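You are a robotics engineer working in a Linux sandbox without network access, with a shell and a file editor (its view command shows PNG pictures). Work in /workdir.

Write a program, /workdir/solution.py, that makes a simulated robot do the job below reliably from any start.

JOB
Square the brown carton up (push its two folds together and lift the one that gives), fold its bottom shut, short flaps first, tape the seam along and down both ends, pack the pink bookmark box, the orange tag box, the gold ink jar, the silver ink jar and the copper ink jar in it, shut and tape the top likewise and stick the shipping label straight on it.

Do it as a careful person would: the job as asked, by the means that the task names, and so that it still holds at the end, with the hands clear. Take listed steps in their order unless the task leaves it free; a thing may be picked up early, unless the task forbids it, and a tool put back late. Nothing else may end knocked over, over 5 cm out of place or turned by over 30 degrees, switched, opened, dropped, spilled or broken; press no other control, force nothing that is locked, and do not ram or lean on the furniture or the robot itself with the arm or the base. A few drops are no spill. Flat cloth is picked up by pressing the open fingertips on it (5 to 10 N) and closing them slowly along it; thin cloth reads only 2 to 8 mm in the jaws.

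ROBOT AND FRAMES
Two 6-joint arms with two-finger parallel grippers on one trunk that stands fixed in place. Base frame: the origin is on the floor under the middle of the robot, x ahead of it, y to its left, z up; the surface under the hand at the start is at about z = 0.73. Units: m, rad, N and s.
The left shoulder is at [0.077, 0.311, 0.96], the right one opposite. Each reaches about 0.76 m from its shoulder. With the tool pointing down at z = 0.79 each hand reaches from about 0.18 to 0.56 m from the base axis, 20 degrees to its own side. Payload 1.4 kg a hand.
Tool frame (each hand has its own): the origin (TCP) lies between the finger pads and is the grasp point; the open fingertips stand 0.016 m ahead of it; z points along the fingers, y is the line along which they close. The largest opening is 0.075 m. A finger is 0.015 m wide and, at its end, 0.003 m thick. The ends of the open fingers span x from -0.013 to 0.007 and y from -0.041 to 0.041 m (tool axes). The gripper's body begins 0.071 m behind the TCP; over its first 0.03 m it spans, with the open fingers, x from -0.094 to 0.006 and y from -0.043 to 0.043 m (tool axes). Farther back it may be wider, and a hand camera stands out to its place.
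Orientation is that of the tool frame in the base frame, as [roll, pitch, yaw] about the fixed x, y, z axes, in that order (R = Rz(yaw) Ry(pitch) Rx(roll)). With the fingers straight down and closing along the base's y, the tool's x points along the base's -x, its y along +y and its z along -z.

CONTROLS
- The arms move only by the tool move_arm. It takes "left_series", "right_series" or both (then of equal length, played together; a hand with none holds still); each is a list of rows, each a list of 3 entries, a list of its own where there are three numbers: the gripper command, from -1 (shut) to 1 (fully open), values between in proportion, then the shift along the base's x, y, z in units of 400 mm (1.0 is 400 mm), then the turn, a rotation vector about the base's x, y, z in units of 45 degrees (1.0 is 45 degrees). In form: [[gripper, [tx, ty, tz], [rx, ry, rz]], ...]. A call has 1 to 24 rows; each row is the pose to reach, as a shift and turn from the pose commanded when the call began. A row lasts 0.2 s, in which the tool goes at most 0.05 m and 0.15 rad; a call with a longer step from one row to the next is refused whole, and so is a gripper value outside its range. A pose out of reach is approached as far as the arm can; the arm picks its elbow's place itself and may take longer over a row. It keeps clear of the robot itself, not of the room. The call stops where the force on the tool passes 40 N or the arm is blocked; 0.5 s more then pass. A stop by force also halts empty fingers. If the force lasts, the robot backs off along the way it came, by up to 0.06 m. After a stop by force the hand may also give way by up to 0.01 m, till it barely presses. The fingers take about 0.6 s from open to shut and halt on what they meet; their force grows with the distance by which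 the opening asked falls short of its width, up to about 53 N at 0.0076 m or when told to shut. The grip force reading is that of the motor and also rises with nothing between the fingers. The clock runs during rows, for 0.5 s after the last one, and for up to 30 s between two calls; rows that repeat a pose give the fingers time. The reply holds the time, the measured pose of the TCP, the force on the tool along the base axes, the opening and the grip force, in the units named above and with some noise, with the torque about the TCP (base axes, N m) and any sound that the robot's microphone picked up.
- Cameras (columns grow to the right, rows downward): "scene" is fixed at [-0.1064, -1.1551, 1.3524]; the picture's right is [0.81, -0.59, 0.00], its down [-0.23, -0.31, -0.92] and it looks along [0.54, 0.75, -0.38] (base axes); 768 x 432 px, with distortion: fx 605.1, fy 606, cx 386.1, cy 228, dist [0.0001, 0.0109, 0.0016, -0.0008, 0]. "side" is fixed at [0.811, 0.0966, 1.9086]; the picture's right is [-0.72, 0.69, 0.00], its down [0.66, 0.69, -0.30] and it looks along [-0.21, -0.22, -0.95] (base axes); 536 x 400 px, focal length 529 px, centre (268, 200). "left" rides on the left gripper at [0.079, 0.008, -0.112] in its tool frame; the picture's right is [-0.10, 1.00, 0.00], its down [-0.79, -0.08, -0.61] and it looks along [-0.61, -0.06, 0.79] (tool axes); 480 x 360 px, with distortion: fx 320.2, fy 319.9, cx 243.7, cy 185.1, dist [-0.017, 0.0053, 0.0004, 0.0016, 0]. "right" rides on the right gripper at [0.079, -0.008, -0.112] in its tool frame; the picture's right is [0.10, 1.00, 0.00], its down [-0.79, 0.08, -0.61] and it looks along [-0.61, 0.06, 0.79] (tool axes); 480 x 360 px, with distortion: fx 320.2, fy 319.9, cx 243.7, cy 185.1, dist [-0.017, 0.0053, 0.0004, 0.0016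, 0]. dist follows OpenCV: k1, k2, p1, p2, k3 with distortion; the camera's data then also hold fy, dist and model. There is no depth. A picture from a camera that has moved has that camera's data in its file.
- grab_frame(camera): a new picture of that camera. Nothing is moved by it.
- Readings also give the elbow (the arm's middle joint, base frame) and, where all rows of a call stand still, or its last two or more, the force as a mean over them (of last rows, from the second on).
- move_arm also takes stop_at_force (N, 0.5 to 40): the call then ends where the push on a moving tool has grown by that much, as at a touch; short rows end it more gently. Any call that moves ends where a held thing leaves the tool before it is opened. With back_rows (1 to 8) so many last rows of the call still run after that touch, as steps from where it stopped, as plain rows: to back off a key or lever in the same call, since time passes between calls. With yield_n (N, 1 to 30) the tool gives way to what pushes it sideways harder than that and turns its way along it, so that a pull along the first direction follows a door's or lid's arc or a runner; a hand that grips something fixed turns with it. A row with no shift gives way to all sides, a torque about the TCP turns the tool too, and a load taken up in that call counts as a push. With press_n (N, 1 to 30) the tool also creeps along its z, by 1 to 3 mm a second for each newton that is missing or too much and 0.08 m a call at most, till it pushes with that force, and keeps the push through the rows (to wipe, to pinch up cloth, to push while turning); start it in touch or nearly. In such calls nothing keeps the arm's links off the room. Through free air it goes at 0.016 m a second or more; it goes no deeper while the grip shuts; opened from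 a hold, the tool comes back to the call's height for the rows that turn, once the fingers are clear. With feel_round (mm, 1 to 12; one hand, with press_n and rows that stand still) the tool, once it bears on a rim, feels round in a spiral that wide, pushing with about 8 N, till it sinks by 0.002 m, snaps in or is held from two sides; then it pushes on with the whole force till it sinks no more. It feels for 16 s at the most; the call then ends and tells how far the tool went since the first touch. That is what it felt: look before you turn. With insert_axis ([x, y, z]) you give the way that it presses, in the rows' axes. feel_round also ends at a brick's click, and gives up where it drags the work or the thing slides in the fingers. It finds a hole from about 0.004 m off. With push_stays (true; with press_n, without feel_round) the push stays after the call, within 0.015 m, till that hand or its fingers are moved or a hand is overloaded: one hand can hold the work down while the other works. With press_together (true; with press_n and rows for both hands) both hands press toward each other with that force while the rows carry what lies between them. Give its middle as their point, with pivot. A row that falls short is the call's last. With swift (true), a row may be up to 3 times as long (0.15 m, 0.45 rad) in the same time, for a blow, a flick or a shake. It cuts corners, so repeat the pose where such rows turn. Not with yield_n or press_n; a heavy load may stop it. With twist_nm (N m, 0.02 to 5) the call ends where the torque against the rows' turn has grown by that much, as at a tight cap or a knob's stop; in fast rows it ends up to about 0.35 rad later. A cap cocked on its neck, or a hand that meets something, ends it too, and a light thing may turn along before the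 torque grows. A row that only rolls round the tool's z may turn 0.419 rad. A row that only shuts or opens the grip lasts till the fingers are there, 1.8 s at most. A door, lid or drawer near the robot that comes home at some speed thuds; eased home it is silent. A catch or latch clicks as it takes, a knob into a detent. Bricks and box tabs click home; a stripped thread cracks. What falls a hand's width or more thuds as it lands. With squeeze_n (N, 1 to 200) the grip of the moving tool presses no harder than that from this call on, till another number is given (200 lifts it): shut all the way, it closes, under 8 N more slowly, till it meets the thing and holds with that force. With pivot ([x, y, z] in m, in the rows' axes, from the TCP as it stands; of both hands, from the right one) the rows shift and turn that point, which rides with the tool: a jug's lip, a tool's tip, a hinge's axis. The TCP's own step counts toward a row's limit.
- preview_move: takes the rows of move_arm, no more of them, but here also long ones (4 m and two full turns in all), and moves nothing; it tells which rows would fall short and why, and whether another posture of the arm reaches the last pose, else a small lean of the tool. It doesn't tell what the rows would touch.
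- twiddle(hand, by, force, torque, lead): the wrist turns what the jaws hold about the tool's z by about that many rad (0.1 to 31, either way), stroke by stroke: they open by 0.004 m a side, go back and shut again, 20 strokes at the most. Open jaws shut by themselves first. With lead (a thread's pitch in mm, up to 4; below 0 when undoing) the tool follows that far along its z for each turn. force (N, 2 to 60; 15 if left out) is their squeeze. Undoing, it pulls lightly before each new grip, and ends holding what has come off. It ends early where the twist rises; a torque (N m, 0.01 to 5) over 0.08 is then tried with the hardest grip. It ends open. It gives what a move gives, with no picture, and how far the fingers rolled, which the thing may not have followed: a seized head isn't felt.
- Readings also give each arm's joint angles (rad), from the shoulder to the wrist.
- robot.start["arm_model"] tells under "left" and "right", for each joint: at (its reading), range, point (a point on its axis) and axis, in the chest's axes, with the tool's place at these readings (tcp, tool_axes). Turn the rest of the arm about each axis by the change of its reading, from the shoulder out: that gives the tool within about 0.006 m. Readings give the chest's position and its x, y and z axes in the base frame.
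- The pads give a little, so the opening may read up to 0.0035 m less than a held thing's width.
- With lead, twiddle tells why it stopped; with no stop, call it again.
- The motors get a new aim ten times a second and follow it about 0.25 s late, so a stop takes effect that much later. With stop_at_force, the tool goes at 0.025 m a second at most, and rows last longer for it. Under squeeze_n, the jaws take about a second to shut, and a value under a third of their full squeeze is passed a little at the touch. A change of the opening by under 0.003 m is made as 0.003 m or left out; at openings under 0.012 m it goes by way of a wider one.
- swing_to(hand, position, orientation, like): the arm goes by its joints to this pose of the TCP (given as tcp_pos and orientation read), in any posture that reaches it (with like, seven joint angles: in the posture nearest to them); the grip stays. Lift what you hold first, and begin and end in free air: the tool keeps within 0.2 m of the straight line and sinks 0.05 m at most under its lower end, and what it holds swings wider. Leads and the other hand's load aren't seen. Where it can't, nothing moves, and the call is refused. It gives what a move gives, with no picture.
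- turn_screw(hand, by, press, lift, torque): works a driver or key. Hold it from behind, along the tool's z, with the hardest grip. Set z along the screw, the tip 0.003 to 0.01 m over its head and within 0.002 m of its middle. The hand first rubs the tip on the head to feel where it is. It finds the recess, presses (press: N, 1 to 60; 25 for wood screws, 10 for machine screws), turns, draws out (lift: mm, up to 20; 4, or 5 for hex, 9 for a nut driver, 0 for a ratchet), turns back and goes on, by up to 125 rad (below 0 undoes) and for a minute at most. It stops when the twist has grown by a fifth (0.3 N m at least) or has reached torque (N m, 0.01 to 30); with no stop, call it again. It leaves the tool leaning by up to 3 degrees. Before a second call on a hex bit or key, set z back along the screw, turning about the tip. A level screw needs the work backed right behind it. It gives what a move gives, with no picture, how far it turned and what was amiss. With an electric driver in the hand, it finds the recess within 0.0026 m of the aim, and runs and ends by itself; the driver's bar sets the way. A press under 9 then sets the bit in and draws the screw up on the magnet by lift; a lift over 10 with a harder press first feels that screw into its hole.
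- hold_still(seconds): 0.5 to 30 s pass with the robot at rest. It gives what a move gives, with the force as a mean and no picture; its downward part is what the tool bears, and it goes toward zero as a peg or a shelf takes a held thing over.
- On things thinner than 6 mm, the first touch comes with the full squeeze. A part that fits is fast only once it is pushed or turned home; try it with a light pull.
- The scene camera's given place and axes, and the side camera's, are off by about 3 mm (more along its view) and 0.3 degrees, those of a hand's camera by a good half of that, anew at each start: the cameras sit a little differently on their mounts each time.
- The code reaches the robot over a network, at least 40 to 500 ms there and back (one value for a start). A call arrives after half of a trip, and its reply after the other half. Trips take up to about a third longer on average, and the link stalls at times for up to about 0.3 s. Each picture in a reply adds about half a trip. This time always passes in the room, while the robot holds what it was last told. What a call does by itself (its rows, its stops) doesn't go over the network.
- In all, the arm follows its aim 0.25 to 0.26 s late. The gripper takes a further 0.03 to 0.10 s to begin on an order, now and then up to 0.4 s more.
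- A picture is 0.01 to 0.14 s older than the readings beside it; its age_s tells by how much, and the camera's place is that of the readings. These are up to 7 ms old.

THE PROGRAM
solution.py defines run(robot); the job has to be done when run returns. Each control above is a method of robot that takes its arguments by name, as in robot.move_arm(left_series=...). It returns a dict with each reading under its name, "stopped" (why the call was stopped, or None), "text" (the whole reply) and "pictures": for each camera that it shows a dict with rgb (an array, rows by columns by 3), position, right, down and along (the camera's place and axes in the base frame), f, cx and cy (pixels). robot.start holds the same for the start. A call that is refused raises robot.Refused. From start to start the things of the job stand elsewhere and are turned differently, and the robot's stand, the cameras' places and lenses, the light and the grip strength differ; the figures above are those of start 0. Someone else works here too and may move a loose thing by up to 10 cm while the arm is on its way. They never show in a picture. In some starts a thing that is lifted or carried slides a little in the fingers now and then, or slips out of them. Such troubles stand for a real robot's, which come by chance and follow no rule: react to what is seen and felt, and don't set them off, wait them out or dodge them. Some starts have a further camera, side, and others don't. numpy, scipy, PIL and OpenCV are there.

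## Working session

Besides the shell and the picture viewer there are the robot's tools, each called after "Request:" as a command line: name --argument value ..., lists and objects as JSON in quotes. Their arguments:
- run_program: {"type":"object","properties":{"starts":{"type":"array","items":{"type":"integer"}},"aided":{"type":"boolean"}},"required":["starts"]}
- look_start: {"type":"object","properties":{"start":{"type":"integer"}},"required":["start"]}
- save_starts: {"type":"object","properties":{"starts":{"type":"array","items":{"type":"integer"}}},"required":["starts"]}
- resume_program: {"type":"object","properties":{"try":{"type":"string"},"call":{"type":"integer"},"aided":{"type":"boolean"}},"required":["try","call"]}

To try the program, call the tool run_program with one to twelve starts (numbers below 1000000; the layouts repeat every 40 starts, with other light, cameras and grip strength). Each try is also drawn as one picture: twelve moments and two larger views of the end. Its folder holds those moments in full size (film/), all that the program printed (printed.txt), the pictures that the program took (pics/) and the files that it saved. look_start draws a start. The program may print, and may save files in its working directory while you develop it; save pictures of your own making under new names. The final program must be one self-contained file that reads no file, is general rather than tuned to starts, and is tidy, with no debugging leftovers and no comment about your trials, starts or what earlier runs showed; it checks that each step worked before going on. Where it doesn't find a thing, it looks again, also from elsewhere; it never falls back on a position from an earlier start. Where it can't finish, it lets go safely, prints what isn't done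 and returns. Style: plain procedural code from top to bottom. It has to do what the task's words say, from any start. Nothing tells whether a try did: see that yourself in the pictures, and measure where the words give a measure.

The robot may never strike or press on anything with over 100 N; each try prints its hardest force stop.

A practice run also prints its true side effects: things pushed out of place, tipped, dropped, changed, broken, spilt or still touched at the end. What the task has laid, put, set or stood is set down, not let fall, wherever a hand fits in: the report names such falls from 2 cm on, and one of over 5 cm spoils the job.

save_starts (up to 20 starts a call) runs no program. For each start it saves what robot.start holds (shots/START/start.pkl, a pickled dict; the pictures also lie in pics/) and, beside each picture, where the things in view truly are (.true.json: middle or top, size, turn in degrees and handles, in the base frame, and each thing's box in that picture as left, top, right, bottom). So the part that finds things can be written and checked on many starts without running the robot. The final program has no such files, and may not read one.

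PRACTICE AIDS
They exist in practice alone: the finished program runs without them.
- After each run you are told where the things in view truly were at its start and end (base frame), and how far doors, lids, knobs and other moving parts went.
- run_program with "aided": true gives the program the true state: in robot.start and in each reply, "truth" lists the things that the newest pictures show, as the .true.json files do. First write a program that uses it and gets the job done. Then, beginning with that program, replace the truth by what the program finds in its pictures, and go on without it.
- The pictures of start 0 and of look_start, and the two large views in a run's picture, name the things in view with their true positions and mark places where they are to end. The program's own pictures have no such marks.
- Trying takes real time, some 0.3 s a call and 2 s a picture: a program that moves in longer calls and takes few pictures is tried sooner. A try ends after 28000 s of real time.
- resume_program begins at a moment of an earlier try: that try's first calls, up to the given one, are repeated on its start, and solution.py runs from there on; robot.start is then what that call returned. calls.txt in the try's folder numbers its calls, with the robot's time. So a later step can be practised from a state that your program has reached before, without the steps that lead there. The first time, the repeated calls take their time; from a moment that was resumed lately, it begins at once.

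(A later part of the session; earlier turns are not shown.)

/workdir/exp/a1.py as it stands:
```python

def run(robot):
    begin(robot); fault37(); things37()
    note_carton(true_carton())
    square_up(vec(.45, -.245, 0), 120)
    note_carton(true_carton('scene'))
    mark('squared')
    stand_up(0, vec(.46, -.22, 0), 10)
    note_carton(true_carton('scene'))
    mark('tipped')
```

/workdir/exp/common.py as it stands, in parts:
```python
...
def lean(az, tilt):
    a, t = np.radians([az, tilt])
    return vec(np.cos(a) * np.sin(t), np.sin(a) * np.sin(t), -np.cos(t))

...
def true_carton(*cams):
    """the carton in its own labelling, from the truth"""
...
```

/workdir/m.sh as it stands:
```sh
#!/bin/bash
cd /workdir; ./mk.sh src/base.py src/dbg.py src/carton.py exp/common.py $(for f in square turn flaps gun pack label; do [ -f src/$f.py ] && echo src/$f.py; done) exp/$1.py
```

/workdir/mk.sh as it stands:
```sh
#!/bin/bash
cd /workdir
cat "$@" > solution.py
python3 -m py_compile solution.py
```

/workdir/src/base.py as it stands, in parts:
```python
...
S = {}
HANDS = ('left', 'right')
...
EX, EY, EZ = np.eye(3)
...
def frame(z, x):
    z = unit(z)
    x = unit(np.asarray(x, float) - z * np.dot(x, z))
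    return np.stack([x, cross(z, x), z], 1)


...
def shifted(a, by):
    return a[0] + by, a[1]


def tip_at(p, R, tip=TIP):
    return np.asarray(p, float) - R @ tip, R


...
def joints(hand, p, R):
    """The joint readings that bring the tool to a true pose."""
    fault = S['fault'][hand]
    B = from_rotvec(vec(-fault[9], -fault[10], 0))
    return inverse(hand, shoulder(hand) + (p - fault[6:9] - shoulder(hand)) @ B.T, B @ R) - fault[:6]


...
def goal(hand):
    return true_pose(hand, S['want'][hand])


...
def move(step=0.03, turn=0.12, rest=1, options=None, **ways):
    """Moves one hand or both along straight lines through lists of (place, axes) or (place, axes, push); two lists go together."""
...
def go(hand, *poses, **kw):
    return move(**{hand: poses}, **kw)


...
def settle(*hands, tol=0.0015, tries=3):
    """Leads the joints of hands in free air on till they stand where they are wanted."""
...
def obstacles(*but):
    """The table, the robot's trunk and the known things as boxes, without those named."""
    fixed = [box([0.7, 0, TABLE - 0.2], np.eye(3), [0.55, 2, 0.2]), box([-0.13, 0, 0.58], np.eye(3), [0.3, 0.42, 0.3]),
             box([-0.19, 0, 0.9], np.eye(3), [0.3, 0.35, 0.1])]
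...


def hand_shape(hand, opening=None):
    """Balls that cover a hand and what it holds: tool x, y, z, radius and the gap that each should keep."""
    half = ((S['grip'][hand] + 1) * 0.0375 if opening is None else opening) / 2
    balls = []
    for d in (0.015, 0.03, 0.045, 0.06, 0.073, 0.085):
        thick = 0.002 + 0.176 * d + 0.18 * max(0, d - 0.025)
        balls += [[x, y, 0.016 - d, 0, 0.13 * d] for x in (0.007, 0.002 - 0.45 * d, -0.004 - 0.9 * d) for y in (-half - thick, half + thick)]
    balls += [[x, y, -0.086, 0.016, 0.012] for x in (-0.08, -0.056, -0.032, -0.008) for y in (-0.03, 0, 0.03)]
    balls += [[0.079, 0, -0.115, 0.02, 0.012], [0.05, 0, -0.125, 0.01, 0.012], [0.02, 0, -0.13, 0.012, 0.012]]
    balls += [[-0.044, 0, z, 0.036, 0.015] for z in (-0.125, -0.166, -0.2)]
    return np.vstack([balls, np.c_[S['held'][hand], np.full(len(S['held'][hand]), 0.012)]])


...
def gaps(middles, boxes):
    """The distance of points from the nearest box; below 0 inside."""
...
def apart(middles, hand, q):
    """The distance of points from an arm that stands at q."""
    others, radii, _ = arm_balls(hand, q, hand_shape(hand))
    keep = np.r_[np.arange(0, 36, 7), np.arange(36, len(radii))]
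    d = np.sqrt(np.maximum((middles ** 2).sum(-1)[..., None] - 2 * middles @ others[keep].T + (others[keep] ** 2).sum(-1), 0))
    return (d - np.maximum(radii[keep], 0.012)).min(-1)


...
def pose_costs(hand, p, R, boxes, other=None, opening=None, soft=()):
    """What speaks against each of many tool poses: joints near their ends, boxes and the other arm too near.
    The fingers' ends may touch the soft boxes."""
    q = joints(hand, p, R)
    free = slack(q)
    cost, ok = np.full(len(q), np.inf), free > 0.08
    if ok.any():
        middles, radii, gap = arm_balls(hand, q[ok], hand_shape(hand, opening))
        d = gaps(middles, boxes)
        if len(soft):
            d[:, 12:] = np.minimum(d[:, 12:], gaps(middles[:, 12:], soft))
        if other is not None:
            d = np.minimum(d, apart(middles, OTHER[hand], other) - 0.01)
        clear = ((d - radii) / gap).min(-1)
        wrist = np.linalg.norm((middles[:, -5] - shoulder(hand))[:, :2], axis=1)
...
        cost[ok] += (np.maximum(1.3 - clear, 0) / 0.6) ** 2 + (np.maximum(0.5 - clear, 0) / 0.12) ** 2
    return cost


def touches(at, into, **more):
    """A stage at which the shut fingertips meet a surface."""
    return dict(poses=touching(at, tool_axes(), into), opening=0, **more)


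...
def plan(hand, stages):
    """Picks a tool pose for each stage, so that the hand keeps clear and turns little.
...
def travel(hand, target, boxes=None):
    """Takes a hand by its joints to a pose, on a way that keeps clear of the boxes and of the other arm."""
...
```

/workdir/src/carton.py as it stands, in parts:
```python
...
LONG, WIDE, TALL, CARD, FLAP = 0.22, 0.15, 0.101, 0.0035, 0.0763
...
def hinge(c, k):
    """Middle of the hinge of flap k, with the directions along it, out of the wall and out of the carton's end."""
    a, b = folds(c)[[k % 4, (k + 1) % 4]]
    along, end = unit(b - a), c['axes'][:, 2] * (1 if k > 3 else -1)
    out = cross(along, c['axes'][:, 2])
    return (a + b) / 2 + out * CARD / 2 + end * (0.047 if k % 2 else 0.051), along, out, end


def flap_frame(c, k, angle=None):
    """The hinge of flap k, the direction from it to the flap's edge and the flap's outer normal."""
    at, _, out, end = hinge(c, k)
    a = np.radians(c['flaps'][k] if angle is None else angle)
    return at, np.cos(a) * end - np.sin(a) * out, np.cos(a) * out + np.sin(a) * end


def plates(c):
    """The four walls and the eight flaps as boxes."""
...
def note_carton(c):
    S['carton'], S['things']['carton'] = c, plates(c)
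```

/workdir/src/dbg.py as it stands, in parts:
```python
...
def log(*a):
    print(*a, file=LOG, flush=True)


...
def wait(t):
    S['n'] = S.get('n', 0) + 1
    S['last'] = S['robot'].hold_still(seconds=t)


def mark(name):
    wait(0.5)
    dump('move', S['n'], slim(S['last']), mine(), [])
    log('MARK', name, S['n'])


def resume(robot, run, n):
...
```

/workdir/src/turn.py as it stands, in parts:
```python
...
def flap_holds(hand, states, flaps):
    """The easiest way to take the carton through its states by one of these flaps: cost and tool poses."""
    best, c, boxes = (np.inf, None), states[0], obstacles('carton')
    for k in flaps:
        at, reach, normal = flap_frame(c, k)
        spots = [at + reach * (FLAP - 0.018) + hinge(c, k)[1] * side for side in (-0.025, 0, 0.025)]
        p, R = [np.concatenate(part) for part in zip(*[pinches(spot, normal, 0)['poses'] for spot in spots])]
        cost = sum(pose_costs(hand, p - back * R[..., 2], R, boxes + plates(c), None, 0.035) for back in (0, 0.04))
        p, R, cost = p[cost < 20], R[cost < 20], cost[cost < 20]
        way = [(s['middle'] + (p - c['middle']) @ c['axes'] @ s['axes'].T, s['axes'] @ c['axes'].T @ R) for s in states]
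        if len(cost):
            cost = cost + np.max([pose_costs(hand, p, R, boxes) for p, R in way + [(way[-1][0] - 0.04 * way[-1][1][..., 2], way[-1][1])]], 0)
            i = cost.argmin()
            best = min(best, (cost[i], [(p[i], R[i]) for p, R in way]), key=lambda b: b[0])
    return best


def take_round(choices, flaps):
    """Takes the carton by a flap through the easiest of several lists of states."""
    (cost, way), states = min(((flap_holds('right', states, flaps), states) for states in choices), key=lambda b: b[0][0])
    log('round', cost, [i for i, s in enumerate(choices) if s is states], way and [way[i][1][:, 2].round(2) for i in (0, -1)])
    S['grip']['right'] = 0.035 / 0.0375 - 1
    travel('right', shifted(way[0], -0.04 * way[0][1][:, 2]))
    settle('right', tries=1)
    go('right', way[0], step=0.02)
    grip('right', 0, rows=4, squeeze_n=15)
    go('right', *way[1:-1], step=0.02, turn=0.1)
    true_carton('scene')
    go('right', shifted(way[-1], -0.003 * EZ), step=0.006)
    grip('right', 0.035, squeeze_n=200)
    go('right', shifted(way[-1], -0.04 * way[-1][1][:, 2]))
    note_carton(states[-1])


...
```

```bash
cd /workdir && sed -i 's/for back in (0, 0.04))/for back in (0, 0.06))/; s/way\[-1\]\[0\] - 0.04 \* way/way[-1][0] - 0.06 * way/; s/-0.04 \* way/-0.06 * way/g' src/turn.py && cat > src/flaps.py <<'EOF'


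# ---------------------------------------------------------------- folding the flaps

def bent(c, flaps, angle):
    angles = c['flaps'].copy()
    angles[list(flaps)] = angle
    return dict(c, flaps=angles)


def flap_stage(c, k, side, radius=0.055):
    """The shut fingertips on the outside of flap k, side being the shift along its hinge."""
    at, reach, normal = flap_frame(c, k)
    boxes = plates(c)
    return touches(at + radius * reach + CARD / 2 * normal + side * hinge(c, k)[1], -normal,
                   boxes=obstacles('carton') + boxes[:4 + k] + boxes[5 + k:], soft=[boxes[4 + k]])


def fold_pair(flaps, angles):
    """Folds two opposite flaps at once, one with each hand, so that the carton stays where it is."""
    c = S['carton']
    flap = dict(zip(HANDS, sorted(flaps, key=lambda k: -hinge(c, k)[0][1])))
    states, ways, other = [bent(c, flaps, a) for a in angles], {}, [None] * len(angles)
    for hand in ('right', 'left'):
        S['grip'][hand] = -1
        options = [plan(hand, [dict(flap_stage(s, flap[hand], side), other=q) for s, q in zip(states, other)]) for side in (-0.025, 0, 0.025)]
        ways[hand], cost = min(options, key=lambda o: o[1])
        log('fold', hand, [round(float(o[1]), 1) for o in options], [(R[:, 2].round(1), R[:, 0].round(1)) for p, R in ways[hand][::len(states) - 1]])
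        other = [joints(hand, *p) for p in ways[hand]]
    normal = {h: [flap_frame(s, flap[h])[2] for s in states] for h in HANDS}
    for hand in HANDS:
        travel(hand, shifted(ways[hand][0], 0.025 * normal[hand][0]))
    settle(*HANDS, tries=1)
    for i in range(len(states)):
        move(**{h: [ways[h][i] + (-min(angles[i] / 30, 1.5) * normal[h][i],)] for h in HANDS}, step=0.012, turn=0.1, rest=0)
        true_carton('scene')
    note_carton(states[-1])
    return ways


def fold_short(end):
    ways = fold_pair((4 * end + 1, 4 * end + 3), (0, 25, 50, 75, 100, 120, 140))
    wait(1)
    true_carton('scene', 'side')
    for i in (-2, -3, -4):
        move(**{h: [shifted(ways[h][i], 0.004 * EZ) + (np.zeros(3),)] for h in HANDS}, step=0.012, turn=0.1, rest=0)
    move(**{h: [shifted(goal(h), -0.04 * goal(h)[1][:, 2] + 0.04 * EZ)] for h in HANDS})
EOF
cat > exp/a2.py <<'EOF'

def run(robot):
    resume(robot, '037_start37', 64)
    go('right', shifted(goal('right'), .03 * EZ))
    fold_short(0)
    note_carton(true_carton('scene', 'side'))
    mark('short')
EOF
./m.sh a2; time python3 tools/dry.py 037_start37 64; grep -E "fold|travel" /tmp/dry/log.txt | sed 's/array//g'
```

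```text
dry ok 28 calls 122 s
fold right [0.0, 0.0, 0.4] [(([ 0.6, -0.2, -0.8]), ([-0.6,  0.6, -0.6])), (([ 0.6, -0.2, -0.8]), ([-0.6,  0.6, -0.6]))]
fold left [11.9, 16.1, 9.2] [(([ 0.5, -0.9, -0.2]), ([-0.6, -0.2, -0.8])), (([ 0.5, -0.8, -0. ]), ([-0.7, -0.5, -0.5]))]
travel left 0.002 [0.02  0.019]
travel right 0.002 [0.02  0.008]
real	0m3.251s
user	0m3.583s
sys	0m0.314s
```

```bash
cd /workdir && python3 - <<'EOF'
s=open('src/base.py').read()
s=s.replace("""    for d in (0.015, 0.03, 0.045, 0.06, 0.073, 0.085):
        thick = 0.002 + 0.176 * d + 0.18 * max(0, d - 0.025)
        balls += [[x, y, 0.016 - d, 0, 0.13 * d] for x in (0.007, 0.002 - 0.45 * d, -0.004 - 0.9 * d) for y in (-half - thick, half + thick)]
""","""    for d in np.arange(0.012, 0.088, 0.005):
        thick = 0.002 + 0.176 * d + 0.18 * max(0, d - 0.025)
        balls += [[x, y, 0.016 - d, 0, 0.13 * d] for x in (0.007, -0.004 - 0.9 * d) for y in (-half - thick, half + thick)]
    balls += [[0.002 - 0.45 * d, side * (half + 0.36 * d - 0.012), 0.016 - d, 0.01, 0.008] for d in (0.05, 0.072) for side in (-1, 1)]
""")
s=s.replace("d[:, 12:] = np.minimum(d[:, 12:], gaps(middles[:, 12:], soft))","d[:, 12:] = np.minimum(d[:, 12:], gaps(middles[:, 12:], soft) + 0.003)")
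s=s.replace("keep = np.r_[np.arange(0, 36, 7), np.arange(36, len(radii))]","keep = np.r_[np.arange(0, 64, 7), np.arange(64, len(radii))]")
open('src/base.py','w').write(s)
EOF
./m.sh a2; time python3 tools/dry.py 037_start37 64; grep -E "fold|travel" /tmp/dry/log.txt | sed 's/array//g'
```

```text
dry ok 29 calls 128 s
fold right [0.2, 0.0, 0.4] [(([ 0.4, -0.2, -0.9]), ([-0.7,  0.6, -0.5])), (([ 0.4, -0.2, -0.9]), ([-0.7,  0.6, -0.5]))]
fold left [43.0, 53.3, 36.7] [(([ 0.2, -0.7, -0.6]), ([ 0.9,  0.3, -0.1])), (([ 0.1, -0.3, -0.9]), ([ 0.9,  0.3, -0.1]))]
travel left 0.002 [0.02  0.021]
travel right 0.003 [0.02 0.01]
real	0m4.778s
user	0m4.968s
sys	0m0.268s
```

```bash
cd /workdir && python3 - <<'EOF'
s=open('src/flaps.py').read()
s=s[:s.index('def fold_pair')]+'''def fold(flap, angles):
    """Folds one flap with each of the hands named through these angles, and returns the hands' poses."""
    c = S['carton']
    states, ways, other = [bent(c, flap.values(), a) for a in angles], {}, [S['want']['left']] * len(angles)
    for hand in sorted(flap, reverse=True):
        S['grip'][hand] = -1
        other = [None] * len(angles) if len(flap) == 2 and hand == 'right' else other
        options = [plan(hand, [dict(flap_stage(s, flap[hand], side), other=q) for s, q in zip(states, other)]) for side in (-0.025, 0, 0.025)]
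        ways[hand], cost = min(options, key=lambda o: o[1])
        log('fold', hand, [round(float(o[1]), 1) for o in options], [(R[:, 2].round(1), R[:, 0].round(1)) for p, R in ways[hand][::len(states) - 1]])
        other = [joints(hand, *p) for p in ways[hand]]
    normal = {h: [flap_frame(s, k)[2] for s in states] for h, k in flap.items()}
    for hand in flap:
        travel(hand, shifted(ways[hand][0], 0.025 * normal[hand][0]))
    settle(*flap, tries=1)
    for i in range(len(states)):
        move(**{h: [ways[h][i] + (-min(angles[i] / 30, 1.5) * normal[h][i],)] for h in flap}, step=0.012, turn=0.1, rest=0)
        if i % 2 == 0: true_carton('scene')
    note_carton(states[-1])
    return ways


def let_rise(ways, count):
    """Goes back over the last poses of a fold, a little above them, so that the flaps spring back gently."""
    move(**{h: [shifted(p, 0.006 * (i + 1) * EZ) + (np.zeros(3),) for i, p in enumerate(way[-2:-2 - count:-1])] for h, way in ways.items()}, step=0.012, turn=0.1, rest=0)
    move(**{h: [shifted(goal(h), 0.03 * EZ - 0.02 * goal(h)[1][:, 2])] for h in ways})


def fold_short(end):
    c = S['carton']
    flaps = sorted((4 * end + 1, 4 * end + 3), key=lambda k: -hinge(c, k)[0][1])
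    let_rise(fold(dict(zip(HANDS, flaps)), (0, 25, 50, 75, 95)), 2)
    note_carton(true_carton('scene', 'side'))
    travel('left', tip_at([.3, .05, 1.0], frame(lean(-45, 45), -EZ)))
    for k in flaps[::-1]:
        ways = fold({'right': k}, (45, 70, 95, 118, 140))
        wait(1)
        true_carton('scene', 'side')
        let_rise(ways, 2)
        note_carton(true_carton('scene', 'side'))
'''
open('src/flaps.py','w').write(s)
EOF
./m.sh a2; time python3 tools/dry.py 037_start37 64; grep -E "fold|travel" /tmp/dry/log.txt | sed 's/array//g'
```

```text
dry ok 54 calls 141 s
fold right [0.0, 0.0, 0.0] [(([ 0.4, -0.2, -0.9]), ([-0.4,  0.8, -0.4])), (([ 0.4, -0.2, -0.9]), ([-0.4,  0.8, -0.4]))]
fold left [0.0, 0.1, 0.3] [(([ 0.4, -0.8, -0.3]), ([-0.2,  0.3, -0.9])), (([ 0.4, -0.8, -0.3]), ([-0.2,  0.3, -0.9]))]
travel left 0.003 [0.02 0.02]
travel right 0.002 [0.018 0.012]
travel left 0.003 [0.01  0.073]
fold right [0.0, 0.0, 0.4] [(([ 0.5, -0. , -0.9]), ([-0.7,  0.6, -0.4])), (([ 0.5, -0. , -0.9]), ([-0.7,  0.6, -0.4]))]
travel right 0.003 [0.04  0.002]
fold right [0.8, 0.4, 0.0] [(([ 0.3, -0. , -0.9]), ([-0.7,  0.6, -0.3])), (([ 0.3, -0. , -0.9]), ([-0.7,  0.6, -0.3]))]
travel right 0.003 [0.036 0.004]
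real	0m6.746s
user	0m6.647s
sys	0m0.491s
```

```bash
cd /workdir && ls && wc -l src/*.py exp/common.py exp/a1.py exp/a2.py && cat src/base.py
```

```text
__pycache__
exp
last.sh
lg.sh
m.sh
mk.sh
old
pics
runs
shots
solution.py
src
start0
tools
v
  467 src/base.py
   63 src/carton.py
   79 src/dbg.py
   58 src/flaps.py
   72 src/square.py
  108 src/turn.py
   50 exp/common.py
   10 exp/a1.py
    7 exp/a2.py
  914 total
import numpy as np
import cv2
from scipy.ndimage import map_coordinates
from scipy.optimize import least_squares
from scipy.spatial.transform import Rotation

S = {}
HANDS = ('left', 'right')
OTHER = {'left': 'right', 'right': 'left'}
EX, EY, EZ = np.eye(3)
TABLE = 0.73
LOW = np.array([-2.58, -1.535, 0.035, -1.535, -1.535, -2.059])
HIGH = np.array([2.58, 2.059, 3.05, 1.535, 1.535, 2.059])
DRAG = np.radians([0.42, 1.0, 1.0, 1.0, 1.1, 0.85])
STIFF = np.array([80.0, 80.0, 80.0, 10.0, 10.0, 10.0])
TIP = np.array([0.001, 0.0, 0.016])
TIP_CORNERS = np.array([[x, y, 0.016] for x in (-0.004, 0.007) for y in (-0.002, 0.002)])


class Trouble(Exception):
    pass


# ---------------------------------------------------------------- geometry

def vec(*a):
    return np.array(a, float)


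def unit(v):
    v = np.asarray(v, float)
    return v / np.linalg.norm(v)


def heading(deg):
    return vec(np.cos(np.radians(deg)), np.sin(np.radians(deg)), 0)


def bearing(v):
    return np.degrees(np.arctan2(v[1], v[0]))


def wrap(deg, period=360):
    return (deg + period / 2) % period - period / 2


def from_rotvec(v):
    a = np.sqrt(v[0] * v[0] + v[1] * v[1] + v[2] * v[2])
    if a < 1e-12:
        return np.eye(3)
    K = np.array([[0, -v[2], v[1]], [v[2], 0, -v[0]], [-v[1], v[0], 0]]) / a
    return np.eye(3) + np.sin(a) * K + (1 - np.cos(a)) * K @ K


def rot(axis, deg):
    return from_rotvec(unit(axis) * np.radians(deg))


def turns(axis, a):
    """Rotations about base axis number axis, for an array of angles."""
    M, i, j = np.zeros(np.shape(a) + (3, 3)), (axis + 1) % 3, (axis + 2) % 3
    M[..., axis, axis] = 1
    M[..., i, i] = M[..., j, j] = np.cos(a)
    M[..., j, i], M[..., i, j] = np.sin(a), -np.sin(a)
    return M


def rotvec(R):
    return Rotation.from_matrix(R).as_rotvec()


def cross(a, b):
    return vec(a[1] * b[2] - a[2] * b[1], a[2] * b[0] - a[0] * b[2], a[0] * b[1] - a[1] * b[0])


def frame(z, x):
    z = unit(z)
    x = unit(np.asarray(x, float) - z * np.dot(x, z))
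    return np.stack([x, cross(z, x), z], 1)


def between(a, b, t):
    return a[0] + (b[0] - a[0]) * t, from_rotvec(rotvec(b[1] @ a[1].T) * t) @ a[1]


def shifted(a, by):
    return a[0] + by, a[1]


def tip_at(p, R, tip=TIP):
    return np.asarray(p, float) - R @ tip, R


def touching(p, R, into):
    """The tool pose whose shut fingertips just meet a surface at p, pressing along into."""
    lead = ((TIP_CORNERS - TIP) @ (into @ R)[..., None]).max(-2)
    return p - lead * into - R @ TIP, R


# ---------------------------------------------------------------- the arms' model

def shoulder(hand):
    return vec(0.06, 0.3 if hand == 'left' else -0.3, 0.96)


def links(hand, q):
    """Elbow, wrist and tool pose of the nominal arm at these joint angles."""
    turn, upper, lower = turns(2, q[..., 0]), q[..., 1, None], q[..., 1, None] + q[..., 2, None] - 0.2402
    ahead = turn[..., 0]
    elbow = shoulder(hand) + (0.02 + 0.264 * np.sin(upper)) * ahead + 0.264 * np.cos(upper) * EZ
    wrist = elbow + 0.2522 * (np.sin(lower) * ahead + np.cos(lower) * EZ)
    link = turn @ turns(1, q[..., 1] + q[..., 2] + q[..., 3] - np.pi / 2)
    R = (link @ turns(2, q[..., 4]) @ turns(0, q[..., 5]))[..., ::-1] * vec(-1, 1, 1)
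    return elbow, wrist, wrist + 0.074 * link[..., 0] + 0.1663 * R[..., 2] + 0.044 * R[..., 0], R


def forward(hand, q):
    return links(hand, q)[2:]


def inverse(hand, p, R):
    """The joint angles of the nominal arm for a tool pose; the elbow comes out beyond straight where it is too far."""
    x, z = R[..., 0], R[..., 2]
    w = p - 0.1663 * z - 0.044 * x - shoulder(hand)
    q1 = np.arctan2(w[..., 1], w[..., 0])
    turn = turns(2, q1)
    q5 = np.arcsin(np.clip((z * turn[..., 1]).sum(-1), -1, 1))
    pitch = (np.arctan2(-z[..., 2], (z * turn[..., 0]).sum(-1)) + 2) % (2 * np.pi) - 2
    link = turn @ turns(1, pitch) @ turns(2, q5)
    q6 = np.arctan2((x * link[..., 1]).sum(-1), -(x * link[..., 2]).sum(-1))
    r, h = np.hypot(w[..., 0], w[..., 1]) - 0.02 - 0.074 * np.cos(pitch), w[..., 2] + 0.074 * np.sin(pitch)
    c = (r * r + h * h - 0.264 ** 2 - 0.2522 ** 2) / (2 * 0.264 * 0.2522)
    bend = np.where(c < 1, np.arccos(np.clip(c, -1, 1)), 1 - c)
    q2 = np.arctan2(r, h) - np.arctan2(0.2522 * np.sin(bend), 0.264 + 0.2522 * np.cos(bend))
    q3 = bend + 0.2402
    return np.stack([q1, q2, q3, pitch - (q2 + q3 - np.pi / 2), q5, q6], -1)


def true_pose(hand, q, fault=None):
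    """Where the tool really is at these joint readings, given the arm's joint offsets and the shift and tilt of its base."""
    fault = S['fault'][hand] if fault is None else fault
    p, R = forward(hand, q + fault[:6])
    B = from_rotvec(vec(fault[9], fault[10], 0))
    return shoulder(hand) + (p - shoulder(hand)) @ B.T + fault[6:9], B @ R


def joints(hand, p, R):
    """The joint readings that bring the tool to a true pose."""
    fault = S['fault'][hand]
    B = from_rotvec(vec(-fault[9], -fault[10], 0))
    return inverse(hand, shoulder(hand) + (p - fault[6:9] - shoulder(hand)) @ B.T, B @ R) - fault[:6]


def strain(hand, q, force, point):
    """How far the soft joints must be led for a point of the tool to push with this force."""
    p, R = forward(hand, q + np.vstack([np.zeros(6), np.eye(6) * 1e-4]))
    tips = p + R @ point
    return (tips[1:] - tips[0]) @ force / 1e-4 / STIFF


def slack(q):
    """How far the joints stay from their ends (rad); below 0 they are out of range."""
    return np.minimum(np.minimum(q - LOW, HIGH - q).min(-1), q[..., 2] - 0.45)


def room(hand, p, R):
    return slack(joints(hand, p, R))


def read_pose(hand, reply=None):
    r = reply or S['last']
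    return vec(*r[hand + '_tcp_pos']), Rotation.from_euler('xyz', r[hand + '_orientation']).as_matrix()


def read_joints(hand):
    return inverse(hand, *read_pose(hand))


def pose(hand):
    return true_pose(hand, read_joints(hand))


def goal(hand):
    return true_pose(hand, S['want'][hand])


def tip(hand):
    p, R = pose(hand)
    return p + R @ S['point'][hand]


def width(hand):
    return S['last'][hand + '_gripper_width']


# ---------------------------------------------------------------- moving

def begin(robot):
    S.update(robot=robot, last=robot.start, things={})
    for key in ('aim', 'want'):
        S[key] = {h: read_joints(h) for h in HANDS}
    for key, n in (('fault', 11), ('way', 6), ('trim', 6), ('push', 3), ('load', 4), ('held', (0, 4))):
        S[key] = {h: np.zeros(n) for h in HANDS}
    S['grip'] = {h: 1.0 for h in HANDS}
    S['point'] = {h: TIP for h in HANDS}


def steps(a, b, step, turn):
    return max(1, int(np.ceil(max(np.linalg.norm(b[0] - a[0]) / step, np.linalg.norm(rotvec(b[1] @ a[1].T)) / turn))))


def play(plan, **options):
    """Runs equally long lists of (joint angles, push) for one hand or both, leading each joint by its friction and load."""
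    aims = {}
    for h, path in plan.items():
        if min(slack(q) for q, _ in path) < 0.02:
            raise Trouble('a pose is out of the %s arm\'s reach' % h)
    for h, path in plan.items():
        aims[h] = [forward(h, S['aim'][h])]
        for q, push in path:
            S['way'][h] = np.clip(S['way'][h] + (q - S['want'][h]) / 0.005, -1, 1)
            S['trim'][h] = S['trim'][h] * np.exp(-np.abs(q - S['want'][h]).max() / 0.6)
            lead = DRAG * S['way'][h] + S['trim'][h]
            lead += strain(h, q, push, S['point'][h]) + strain(h, q, S['load'][h][3] * EZ, S['load'][h][:3])
            aims[h].append(forward(h, np.clip(q + lead, np.maximum(LOW + 0.01, vec(-9, -9, 0.3, -9, -9, -9)), HIGH - 0.01)))
            S['want'][h], S['push'][h] = q, push
    rows = []
    for i in range(len(path)):
        n = max(steps(a[i], a[i + 1], 0.049, 0.147) for a in aims.values())
        rows += [{h: between(a[i], a[i + 1], (k + 1) / n) for h, a in aims.items()} for k in range(n)]
    for i in range(0, len(rows), 24):
        series = {}
        for h in plan:
            p0, R0 = forward(h, S['aim'][h])
            series[h + '_series'] = [[float(S['grip'][h]), ((row[h][0] - p0) / 0.4).tolist(), (rotvec(row[h][1] @ R0.T) / (np.pi / 4)).tolist()]
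                                     for row in rows[i:i + 24]]
            S['aim'][h] = inverse(h, *rows[i:i + 24][-1][h])
        reply = S['last'] = S['robot'].move_arm(**series, **options)
        trace(reply, plan)
        if reply['stopped'] or 'out of reach' in reply['text']:
            for h in plan:
                S['aim'][h], S['want'][h] = read_joints(h), read_joints(h)
                for key in ('way', 'trim', 'push'):
                    S[key][h] = S[key][h] * 0
            return False
    return True


def move(step=0.03, turn=0.12, rest=1, options=None, **ways):
    """Moves one hand or both along straight lines through lists of (place, axes) or (place, axes, push); two lists go together."""
    count, plan = max(len(w) for w in ways.values()), {h: [] for h in ways}
    for h, way in ways.items():
        way = [goal(h) + (S['push'][h],)] + list(way) + [way[-1]] * (count - len(way))
        for i in range(count):
            way[i + 1] = (tuple(way[i + 1]) + way[i][2:])[:3]
        ways[h] = way
    for i in range(count):
        n = max(max(steps(w[i], w[i + 1], step, turn), int(np.ceil(np.linalg.norm(w[i + 1][2] - w[i][2]) / 2))) for w in ways.values())
        for h, w in ways.items():
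            plan[h] += [(joints(h, *between(w[i], w[i + 1], t)), w[i][2] + (w[i + 1][2] - w[i][2]) * t) for t in np.arange(1, n + 1) / n]
    return play({h: path + path[-1:] * rest for h, path in plan.items()}, **(options or {}))


def go(hand, *poses, **kw):
    return move(**{hand: poses}, **kw)


def push(**forces):
    return move(**{h: [goal(h) + (f,)] for h, f in forces.items()})


def stay(*hands, rows=2, **options):
    return play({h: [(S['want'][h], S['push'][h])] * rows for h in hands}, **options)


def settle(*hands, tol=0.0015, tries=3):
    """Leads the joints of hands in free air on till they stand where they are wanted."""
    for _ in range(tries):
        off = [h for h in hands if np.linalg.norm(tip(h) - goal(h)[0] - goal(h)[1] @ S['point'][h]) > tol]
        if not off:
            return
        for h in off:
            miss = S['want'][h] - read_joints(h)
            miss[np.abs(miss) < 0.002] = 0
            way = S['way'][h]
            S['trim'][h] = np.clip(S['trim'][h] + 0.8 * miss * np.abs(way), -0.12, 0.12)
            S['way'][h] = np.where(miss == 0, way, np.sign(miss) * np.where(way * miss > 0, 1, 0.7))
        stay(*off)


def grip(hand, opening, rows=3, **options):
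    S['grip'][hand] = np.clip(opening / 0.0375 - 1, -1, 1)
    stay(hand, rows=rows, **options)
    return width(hand)


# ---------------------------------------------------------------- planning

def box(middle, axes, half):
    return np.asarray(middle, float), axes, np.asarray(half, float)


def obstacles(*but):
    """The table, the robot's trunk and the known things as boxes, without those named."""
    fixed = [box([0.7, 0, TABLE - 0.2], np.eye(3), [0.55, 2, 0.2]), box([-0.13, 0, 0.58], np.eye(3), [0.3, 0.42, 0.3]),
             box([-0.19, 0, 0.9], np.eye(3), [0.3, 0.35, 0.1])]
    return fixed + [b for name, boxes in S['things'].items() if name not in but for b in boxes]


def hand_shape(hand, opening=None):
    """Balls that cover a hand and what it holds: tool x, y, z, radius and the gap that each should keep."""
    half = ((S['grip'][hand] + 1) * 0.0375 if opening is None else opening) / 2
    balls = []
    for d in np.arange(0.012, 0.088, 0.005):
        thick = 0.002 + 0.176 * d + 0.18 * max(0, d - 0.025)
        balls += [[x, y, 0.016 - d, 0, 0.13 * d] for x in (0.007, -0.004 - 0.9 * d) for y in (-half - thick, half + thick)]
    balls += [[0.002 - 0.45 * d, side * (half + 0.36 * d - 0.012), 0.016 - d, 0.01, 0.008] for d in (0.05, 0.072) for side in (-1, 1)]
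    balls += [[x, y, -0.086, 0.016, 0.012] for x in (-0.08, -0.056, -0.032, -0.008) for y in (-0.03, 0, 0.03)]
    balls += [[0.079, 0, -0.115, 0.02, 0.012], [0.05, 0, -0.125, 0.01, 0.012], [0.02, 0, -0.13, 0.012, 0.012]]
    balls += [[-0.044, 0, z, 0.036, 0.015] for z in (-0.125, -0.166, -0.2)]
    return np.vstack([balls, np.c_[S['held'][hand], np.full(len(S['held'][hand]), 0.012)]])


def arm_balls(hand, q, shape):
    """The middles of the balls of a hand and its arm at joint readings q, with their radii and gaps."""
    p, R = true_pose(hand, q)
    elbow, wrist = links(hand, q + S['fault'][hand][:6])[:2]
    arm = np.stack([wrist + (elbow - wrist) * t for t in (0, 0.25, 0.5, 0.75, 1)], -2)
    middles = np.concatenate([p[..., None, :] + shape[:, :3] @ R.swapaxes(-1, -2), arm], -2)
    return middles, np.r_[shape[:, 3], [0.045] * 5], np.r_[shape[:, 4], [0.02] * 5]


def gaps(middles, boxes):
    """The distance of points from the nearest box; below 0 inside."""
    flat, best = middles.reshape(-1, 3).astype(np.float32), np.inf
    for middle, axes, half in boxes:
        d = np.abs(flat @ axes.astype(np.float32) - (middle @ axes).astype(np.float32)) - half.astype(np.float32)
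        outside = np.maximum(d, 0)
        best = np.minimum(best, np.sqrt(np.einsum('ij,ij->i', outside, outside)) + np.minimum(np.maximum(np.maximum(d[:, 0], d[:, 1]), d[:, 2]), 0))
    return best.reshape(middles.shape[:-1])


def apart(middles, hand, q):
    """The distance of points from an arm that stands at q."""
    others, radii, _ = arm_balls(hand, q, hand_shape(hand))
    keep = np.r_[np.arange(0, 64, 7), np.arange(64, len(radii))]
    d = np.sqrt(np.maximum((middles ** 2).sum(-1)[..., None] - 2 * middles @ others[keep].T + (others[keep] ** 2).sum(-1), 0))
    return (d - np.maximum(radii[keep], 0.012)).min(-1)


def tool_axes():
    """Orientations of the tool all over the lower half of the sphere."""
    if 'axes' not in S:
        S['axes'] = np.array([rot(heading(az + 90), -tilt) @ frame(-EZ, heading(spin))
                              for tilt in range(0, 91, 10) for az in np.linspace(0, 360, int(24 * np.sin(np.radians(tilt))) + 1, endpoint=False)
                              for spin in range(0, 360, 20)])
    return S['axes']


def pose_costs(hand, p, R, boxes, other=None, opening=None, soft=()):
    """What speaks against each of many tool poses: joints near their ends, boxes and the other arm too near.
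    The fingers' ends may touch the soft boxes."""
    q = joints(hand, p, R)
    free = slack(q)
    cost, ok = np.full(len(q), np.inf), free > 0.08
    if ok.any():
        middles, radii, gap = arm_balls(hand, q[ok], hand_shape(hand, opening))
        d = gaps(middles, boxes)
        if len(soft):
            d[:, 12:] = np.minimum(d[:, 12:], gaps(middles[:, 12:], soft) + 0.003)
        if other is not None:
            d = np.minimum(d, apart(middles, OTHER[hand], other) - 0.01)
        clear = ((d - radii) / gap).min(-1)
        wrist = np.linalg.norm((middles[:, -5] - shoulder(hand))[:, :2], axis=1)
        cost[ok] = (np.maximum(0.45 - free[ok], 0) / 0.25) ** 2 + (np.maximum(0.16 - wrist, 0) / 0.03) ** 2
        cost[ok] += (np.maximum(1.3 - clear, 0) / 0.6) ** 2 + (np.maximum(0.5 - clear, 0) / 0.12) ** 2
    return cost


def touches(at, into, **more):
    """A stage at which the shut fingertips meet a surface."""
    return dict(poses=touching(at, tool_axes(), into), opening=0, **more)


def pinches(at, normal, opening, **more):
    """A stage at which the fingers close along a normal."""
    first = frame(cross(normal, vec(0.3, 0.2, 1)), normal)[:, [1, 0, 2]] * vec(-1, 1, 1)
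    R = np.array([rot(normal, a) @ first * flip for a in range(0, 360, 5) for flip in (vec(1, 1, 1), vec(-1, -1, 1))])
    return dict(poses=(np.tile(at, (len(R), 1)), R), opening=opening, **more)


def plan(hand, stages):
    """Picks a tool pose for each stage, so that the hand keeps clear and turns little.
    A stage holds poses, opening and boxes, and perhaps soft (boxes), other (the other arm's joints),
    back (how far the tool must be able to draw back), turn (which it should follow from the stage before) and dislike (a cost of its axes)."""
    layers = []
    for stage in stages:
        p, R = stage['poses']
        cost = stage['dislike'](R) if 'dislike' in stage else 0
        for back in {0, stage.get('back', 0)}:
            cost = cost + pose_costs(hand, p - back * R[..., 2], R, stage['boxes'], stage.get('other'), stage['opening'], stage.get('soft', ()))
        keep = np.argsort(cost)[:500]
        keep = keep[cost[keep] < 60]
        if not len(keep):
            return None, np.inf
        total, came = cost[keep], None
        if layers:
            before, sofar, _ = layers[-1]
            turned = stage.get('turn', np.eye(3)) @ before[1]
            swing = np.arccos(np.clip((R[keep].reshape(-1, 9) @ turned.reshape(-1, 9).T - 1) / 2, -1, 1))
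            options = sofar + (swing / 0.5) ** 2 + 0.6 * swing + 100 * (swing > 0.9)
            came, total = options.argmin(1), total + options.min(1)
        layers.append(((p[keep], R[keep]), total, came))
    k, poses = layers[-1][1].argmin(), []
    cost = layers[-1][1][k]
    for (p, R), _, came in layers[::-1]:
        poses.insert(0, (p[k], R[k]))
        k = k if came is None else came[k]
    return poses, cost


def easiest(hand, ways, boxes, opening=None):
    """Of (extra cost, list of poses), the list that the arm can follow most easily, with its cost."""
    costs = [extra + pose_costs(hand, np.array([p[0] for p in way]), np.array([p[1] for p in way]), boxes, None, opening).max() for extra, way in ways]
    return ways[int(np.argmin(costs))][1], min(costs)


def joint_line(corners, step):
    path = [corners[0][None]]
    for a, b in zip(corners, corners[1:]):
        n = int(np.abs(b - a).max() / step) + 1
        path.append(a + (b - a) * np.arange(1, n + 1)[:, None] / n)
    return np.vstack(path)


def travel(hand, target, boxes=None):
    """Takes a hand by its joints to a pose, on a way that keeps clear of the boxes and of the other arm."""
    boxes, shape = obstacles() if boxes is None else boxes, hand_shape(hand)
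    shape = np.vstack([shape, np.r_[TIP, 0.008, 0]])

    def clearance(q):
        middles, radii, _ = arm_balls(hand, q, shape)
        return (np.minimum(gaps(middles, boxes), apart(middles, OTHER[hand], S['want'][OTHER[hand]]) - 0.01) - radii).min(-1)

    q0, q1 = S['want'][hand], joints(hand, *target)
    ends = clearance(np.array([q0, q1]))
    ways, chance = [[q0, q1]], np.random.default_rng(0)
    for k in range(300):
        lift = [vec(0, -chance.uniform(0, 0.25 + k / 300), 0, 0, 0, 0) + chance.normal(0, 0.04 + k / 900, 6) for _ in range(2)]
        t = chance.uniform(0, 0.4, 2) * (k % 2)
        ways.append([q0, q0 + (q1 - q0) * t[0] + lift[0], q1 + (q0 - q1) * t[1] + lift[1], q1])
    best = -np.inf, None
    for way in sorted(ways, key=lambda w: np.abs(np.diff(w, axis=0)).max(1).sum()):
        q = joint_line(way, 0.05)
        if slack(q).min() < min(0.08, slack(q0), slack(q1)):
            continue
        need = np.minimum(0.03, np.minimum(ends[0] - 0.003 + 0.06 * np.abs(q - q0).max(1), ends[1] - 0.003 + 0.06 * np.abs(q - q1).max(1)))
        best = max(best, ((clearance(q) - need).min(), way), key=lambda b: b[0])
        if best[0] >= 0:
            break
    log('travel', hand, round(best[0], 3), ends.round(3))
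    if best[0] < -0.02:
        raise Trouble('the %s arm finds no free way' % hand)
    if not play({hand: [(q, np.zeros(3)) for q in joint_line(best[1], 0.1)[1:]] + [(q1, np.zeros(3))]}):
        raise Trouble('the %s arm was stopped on its way' % hand)
```

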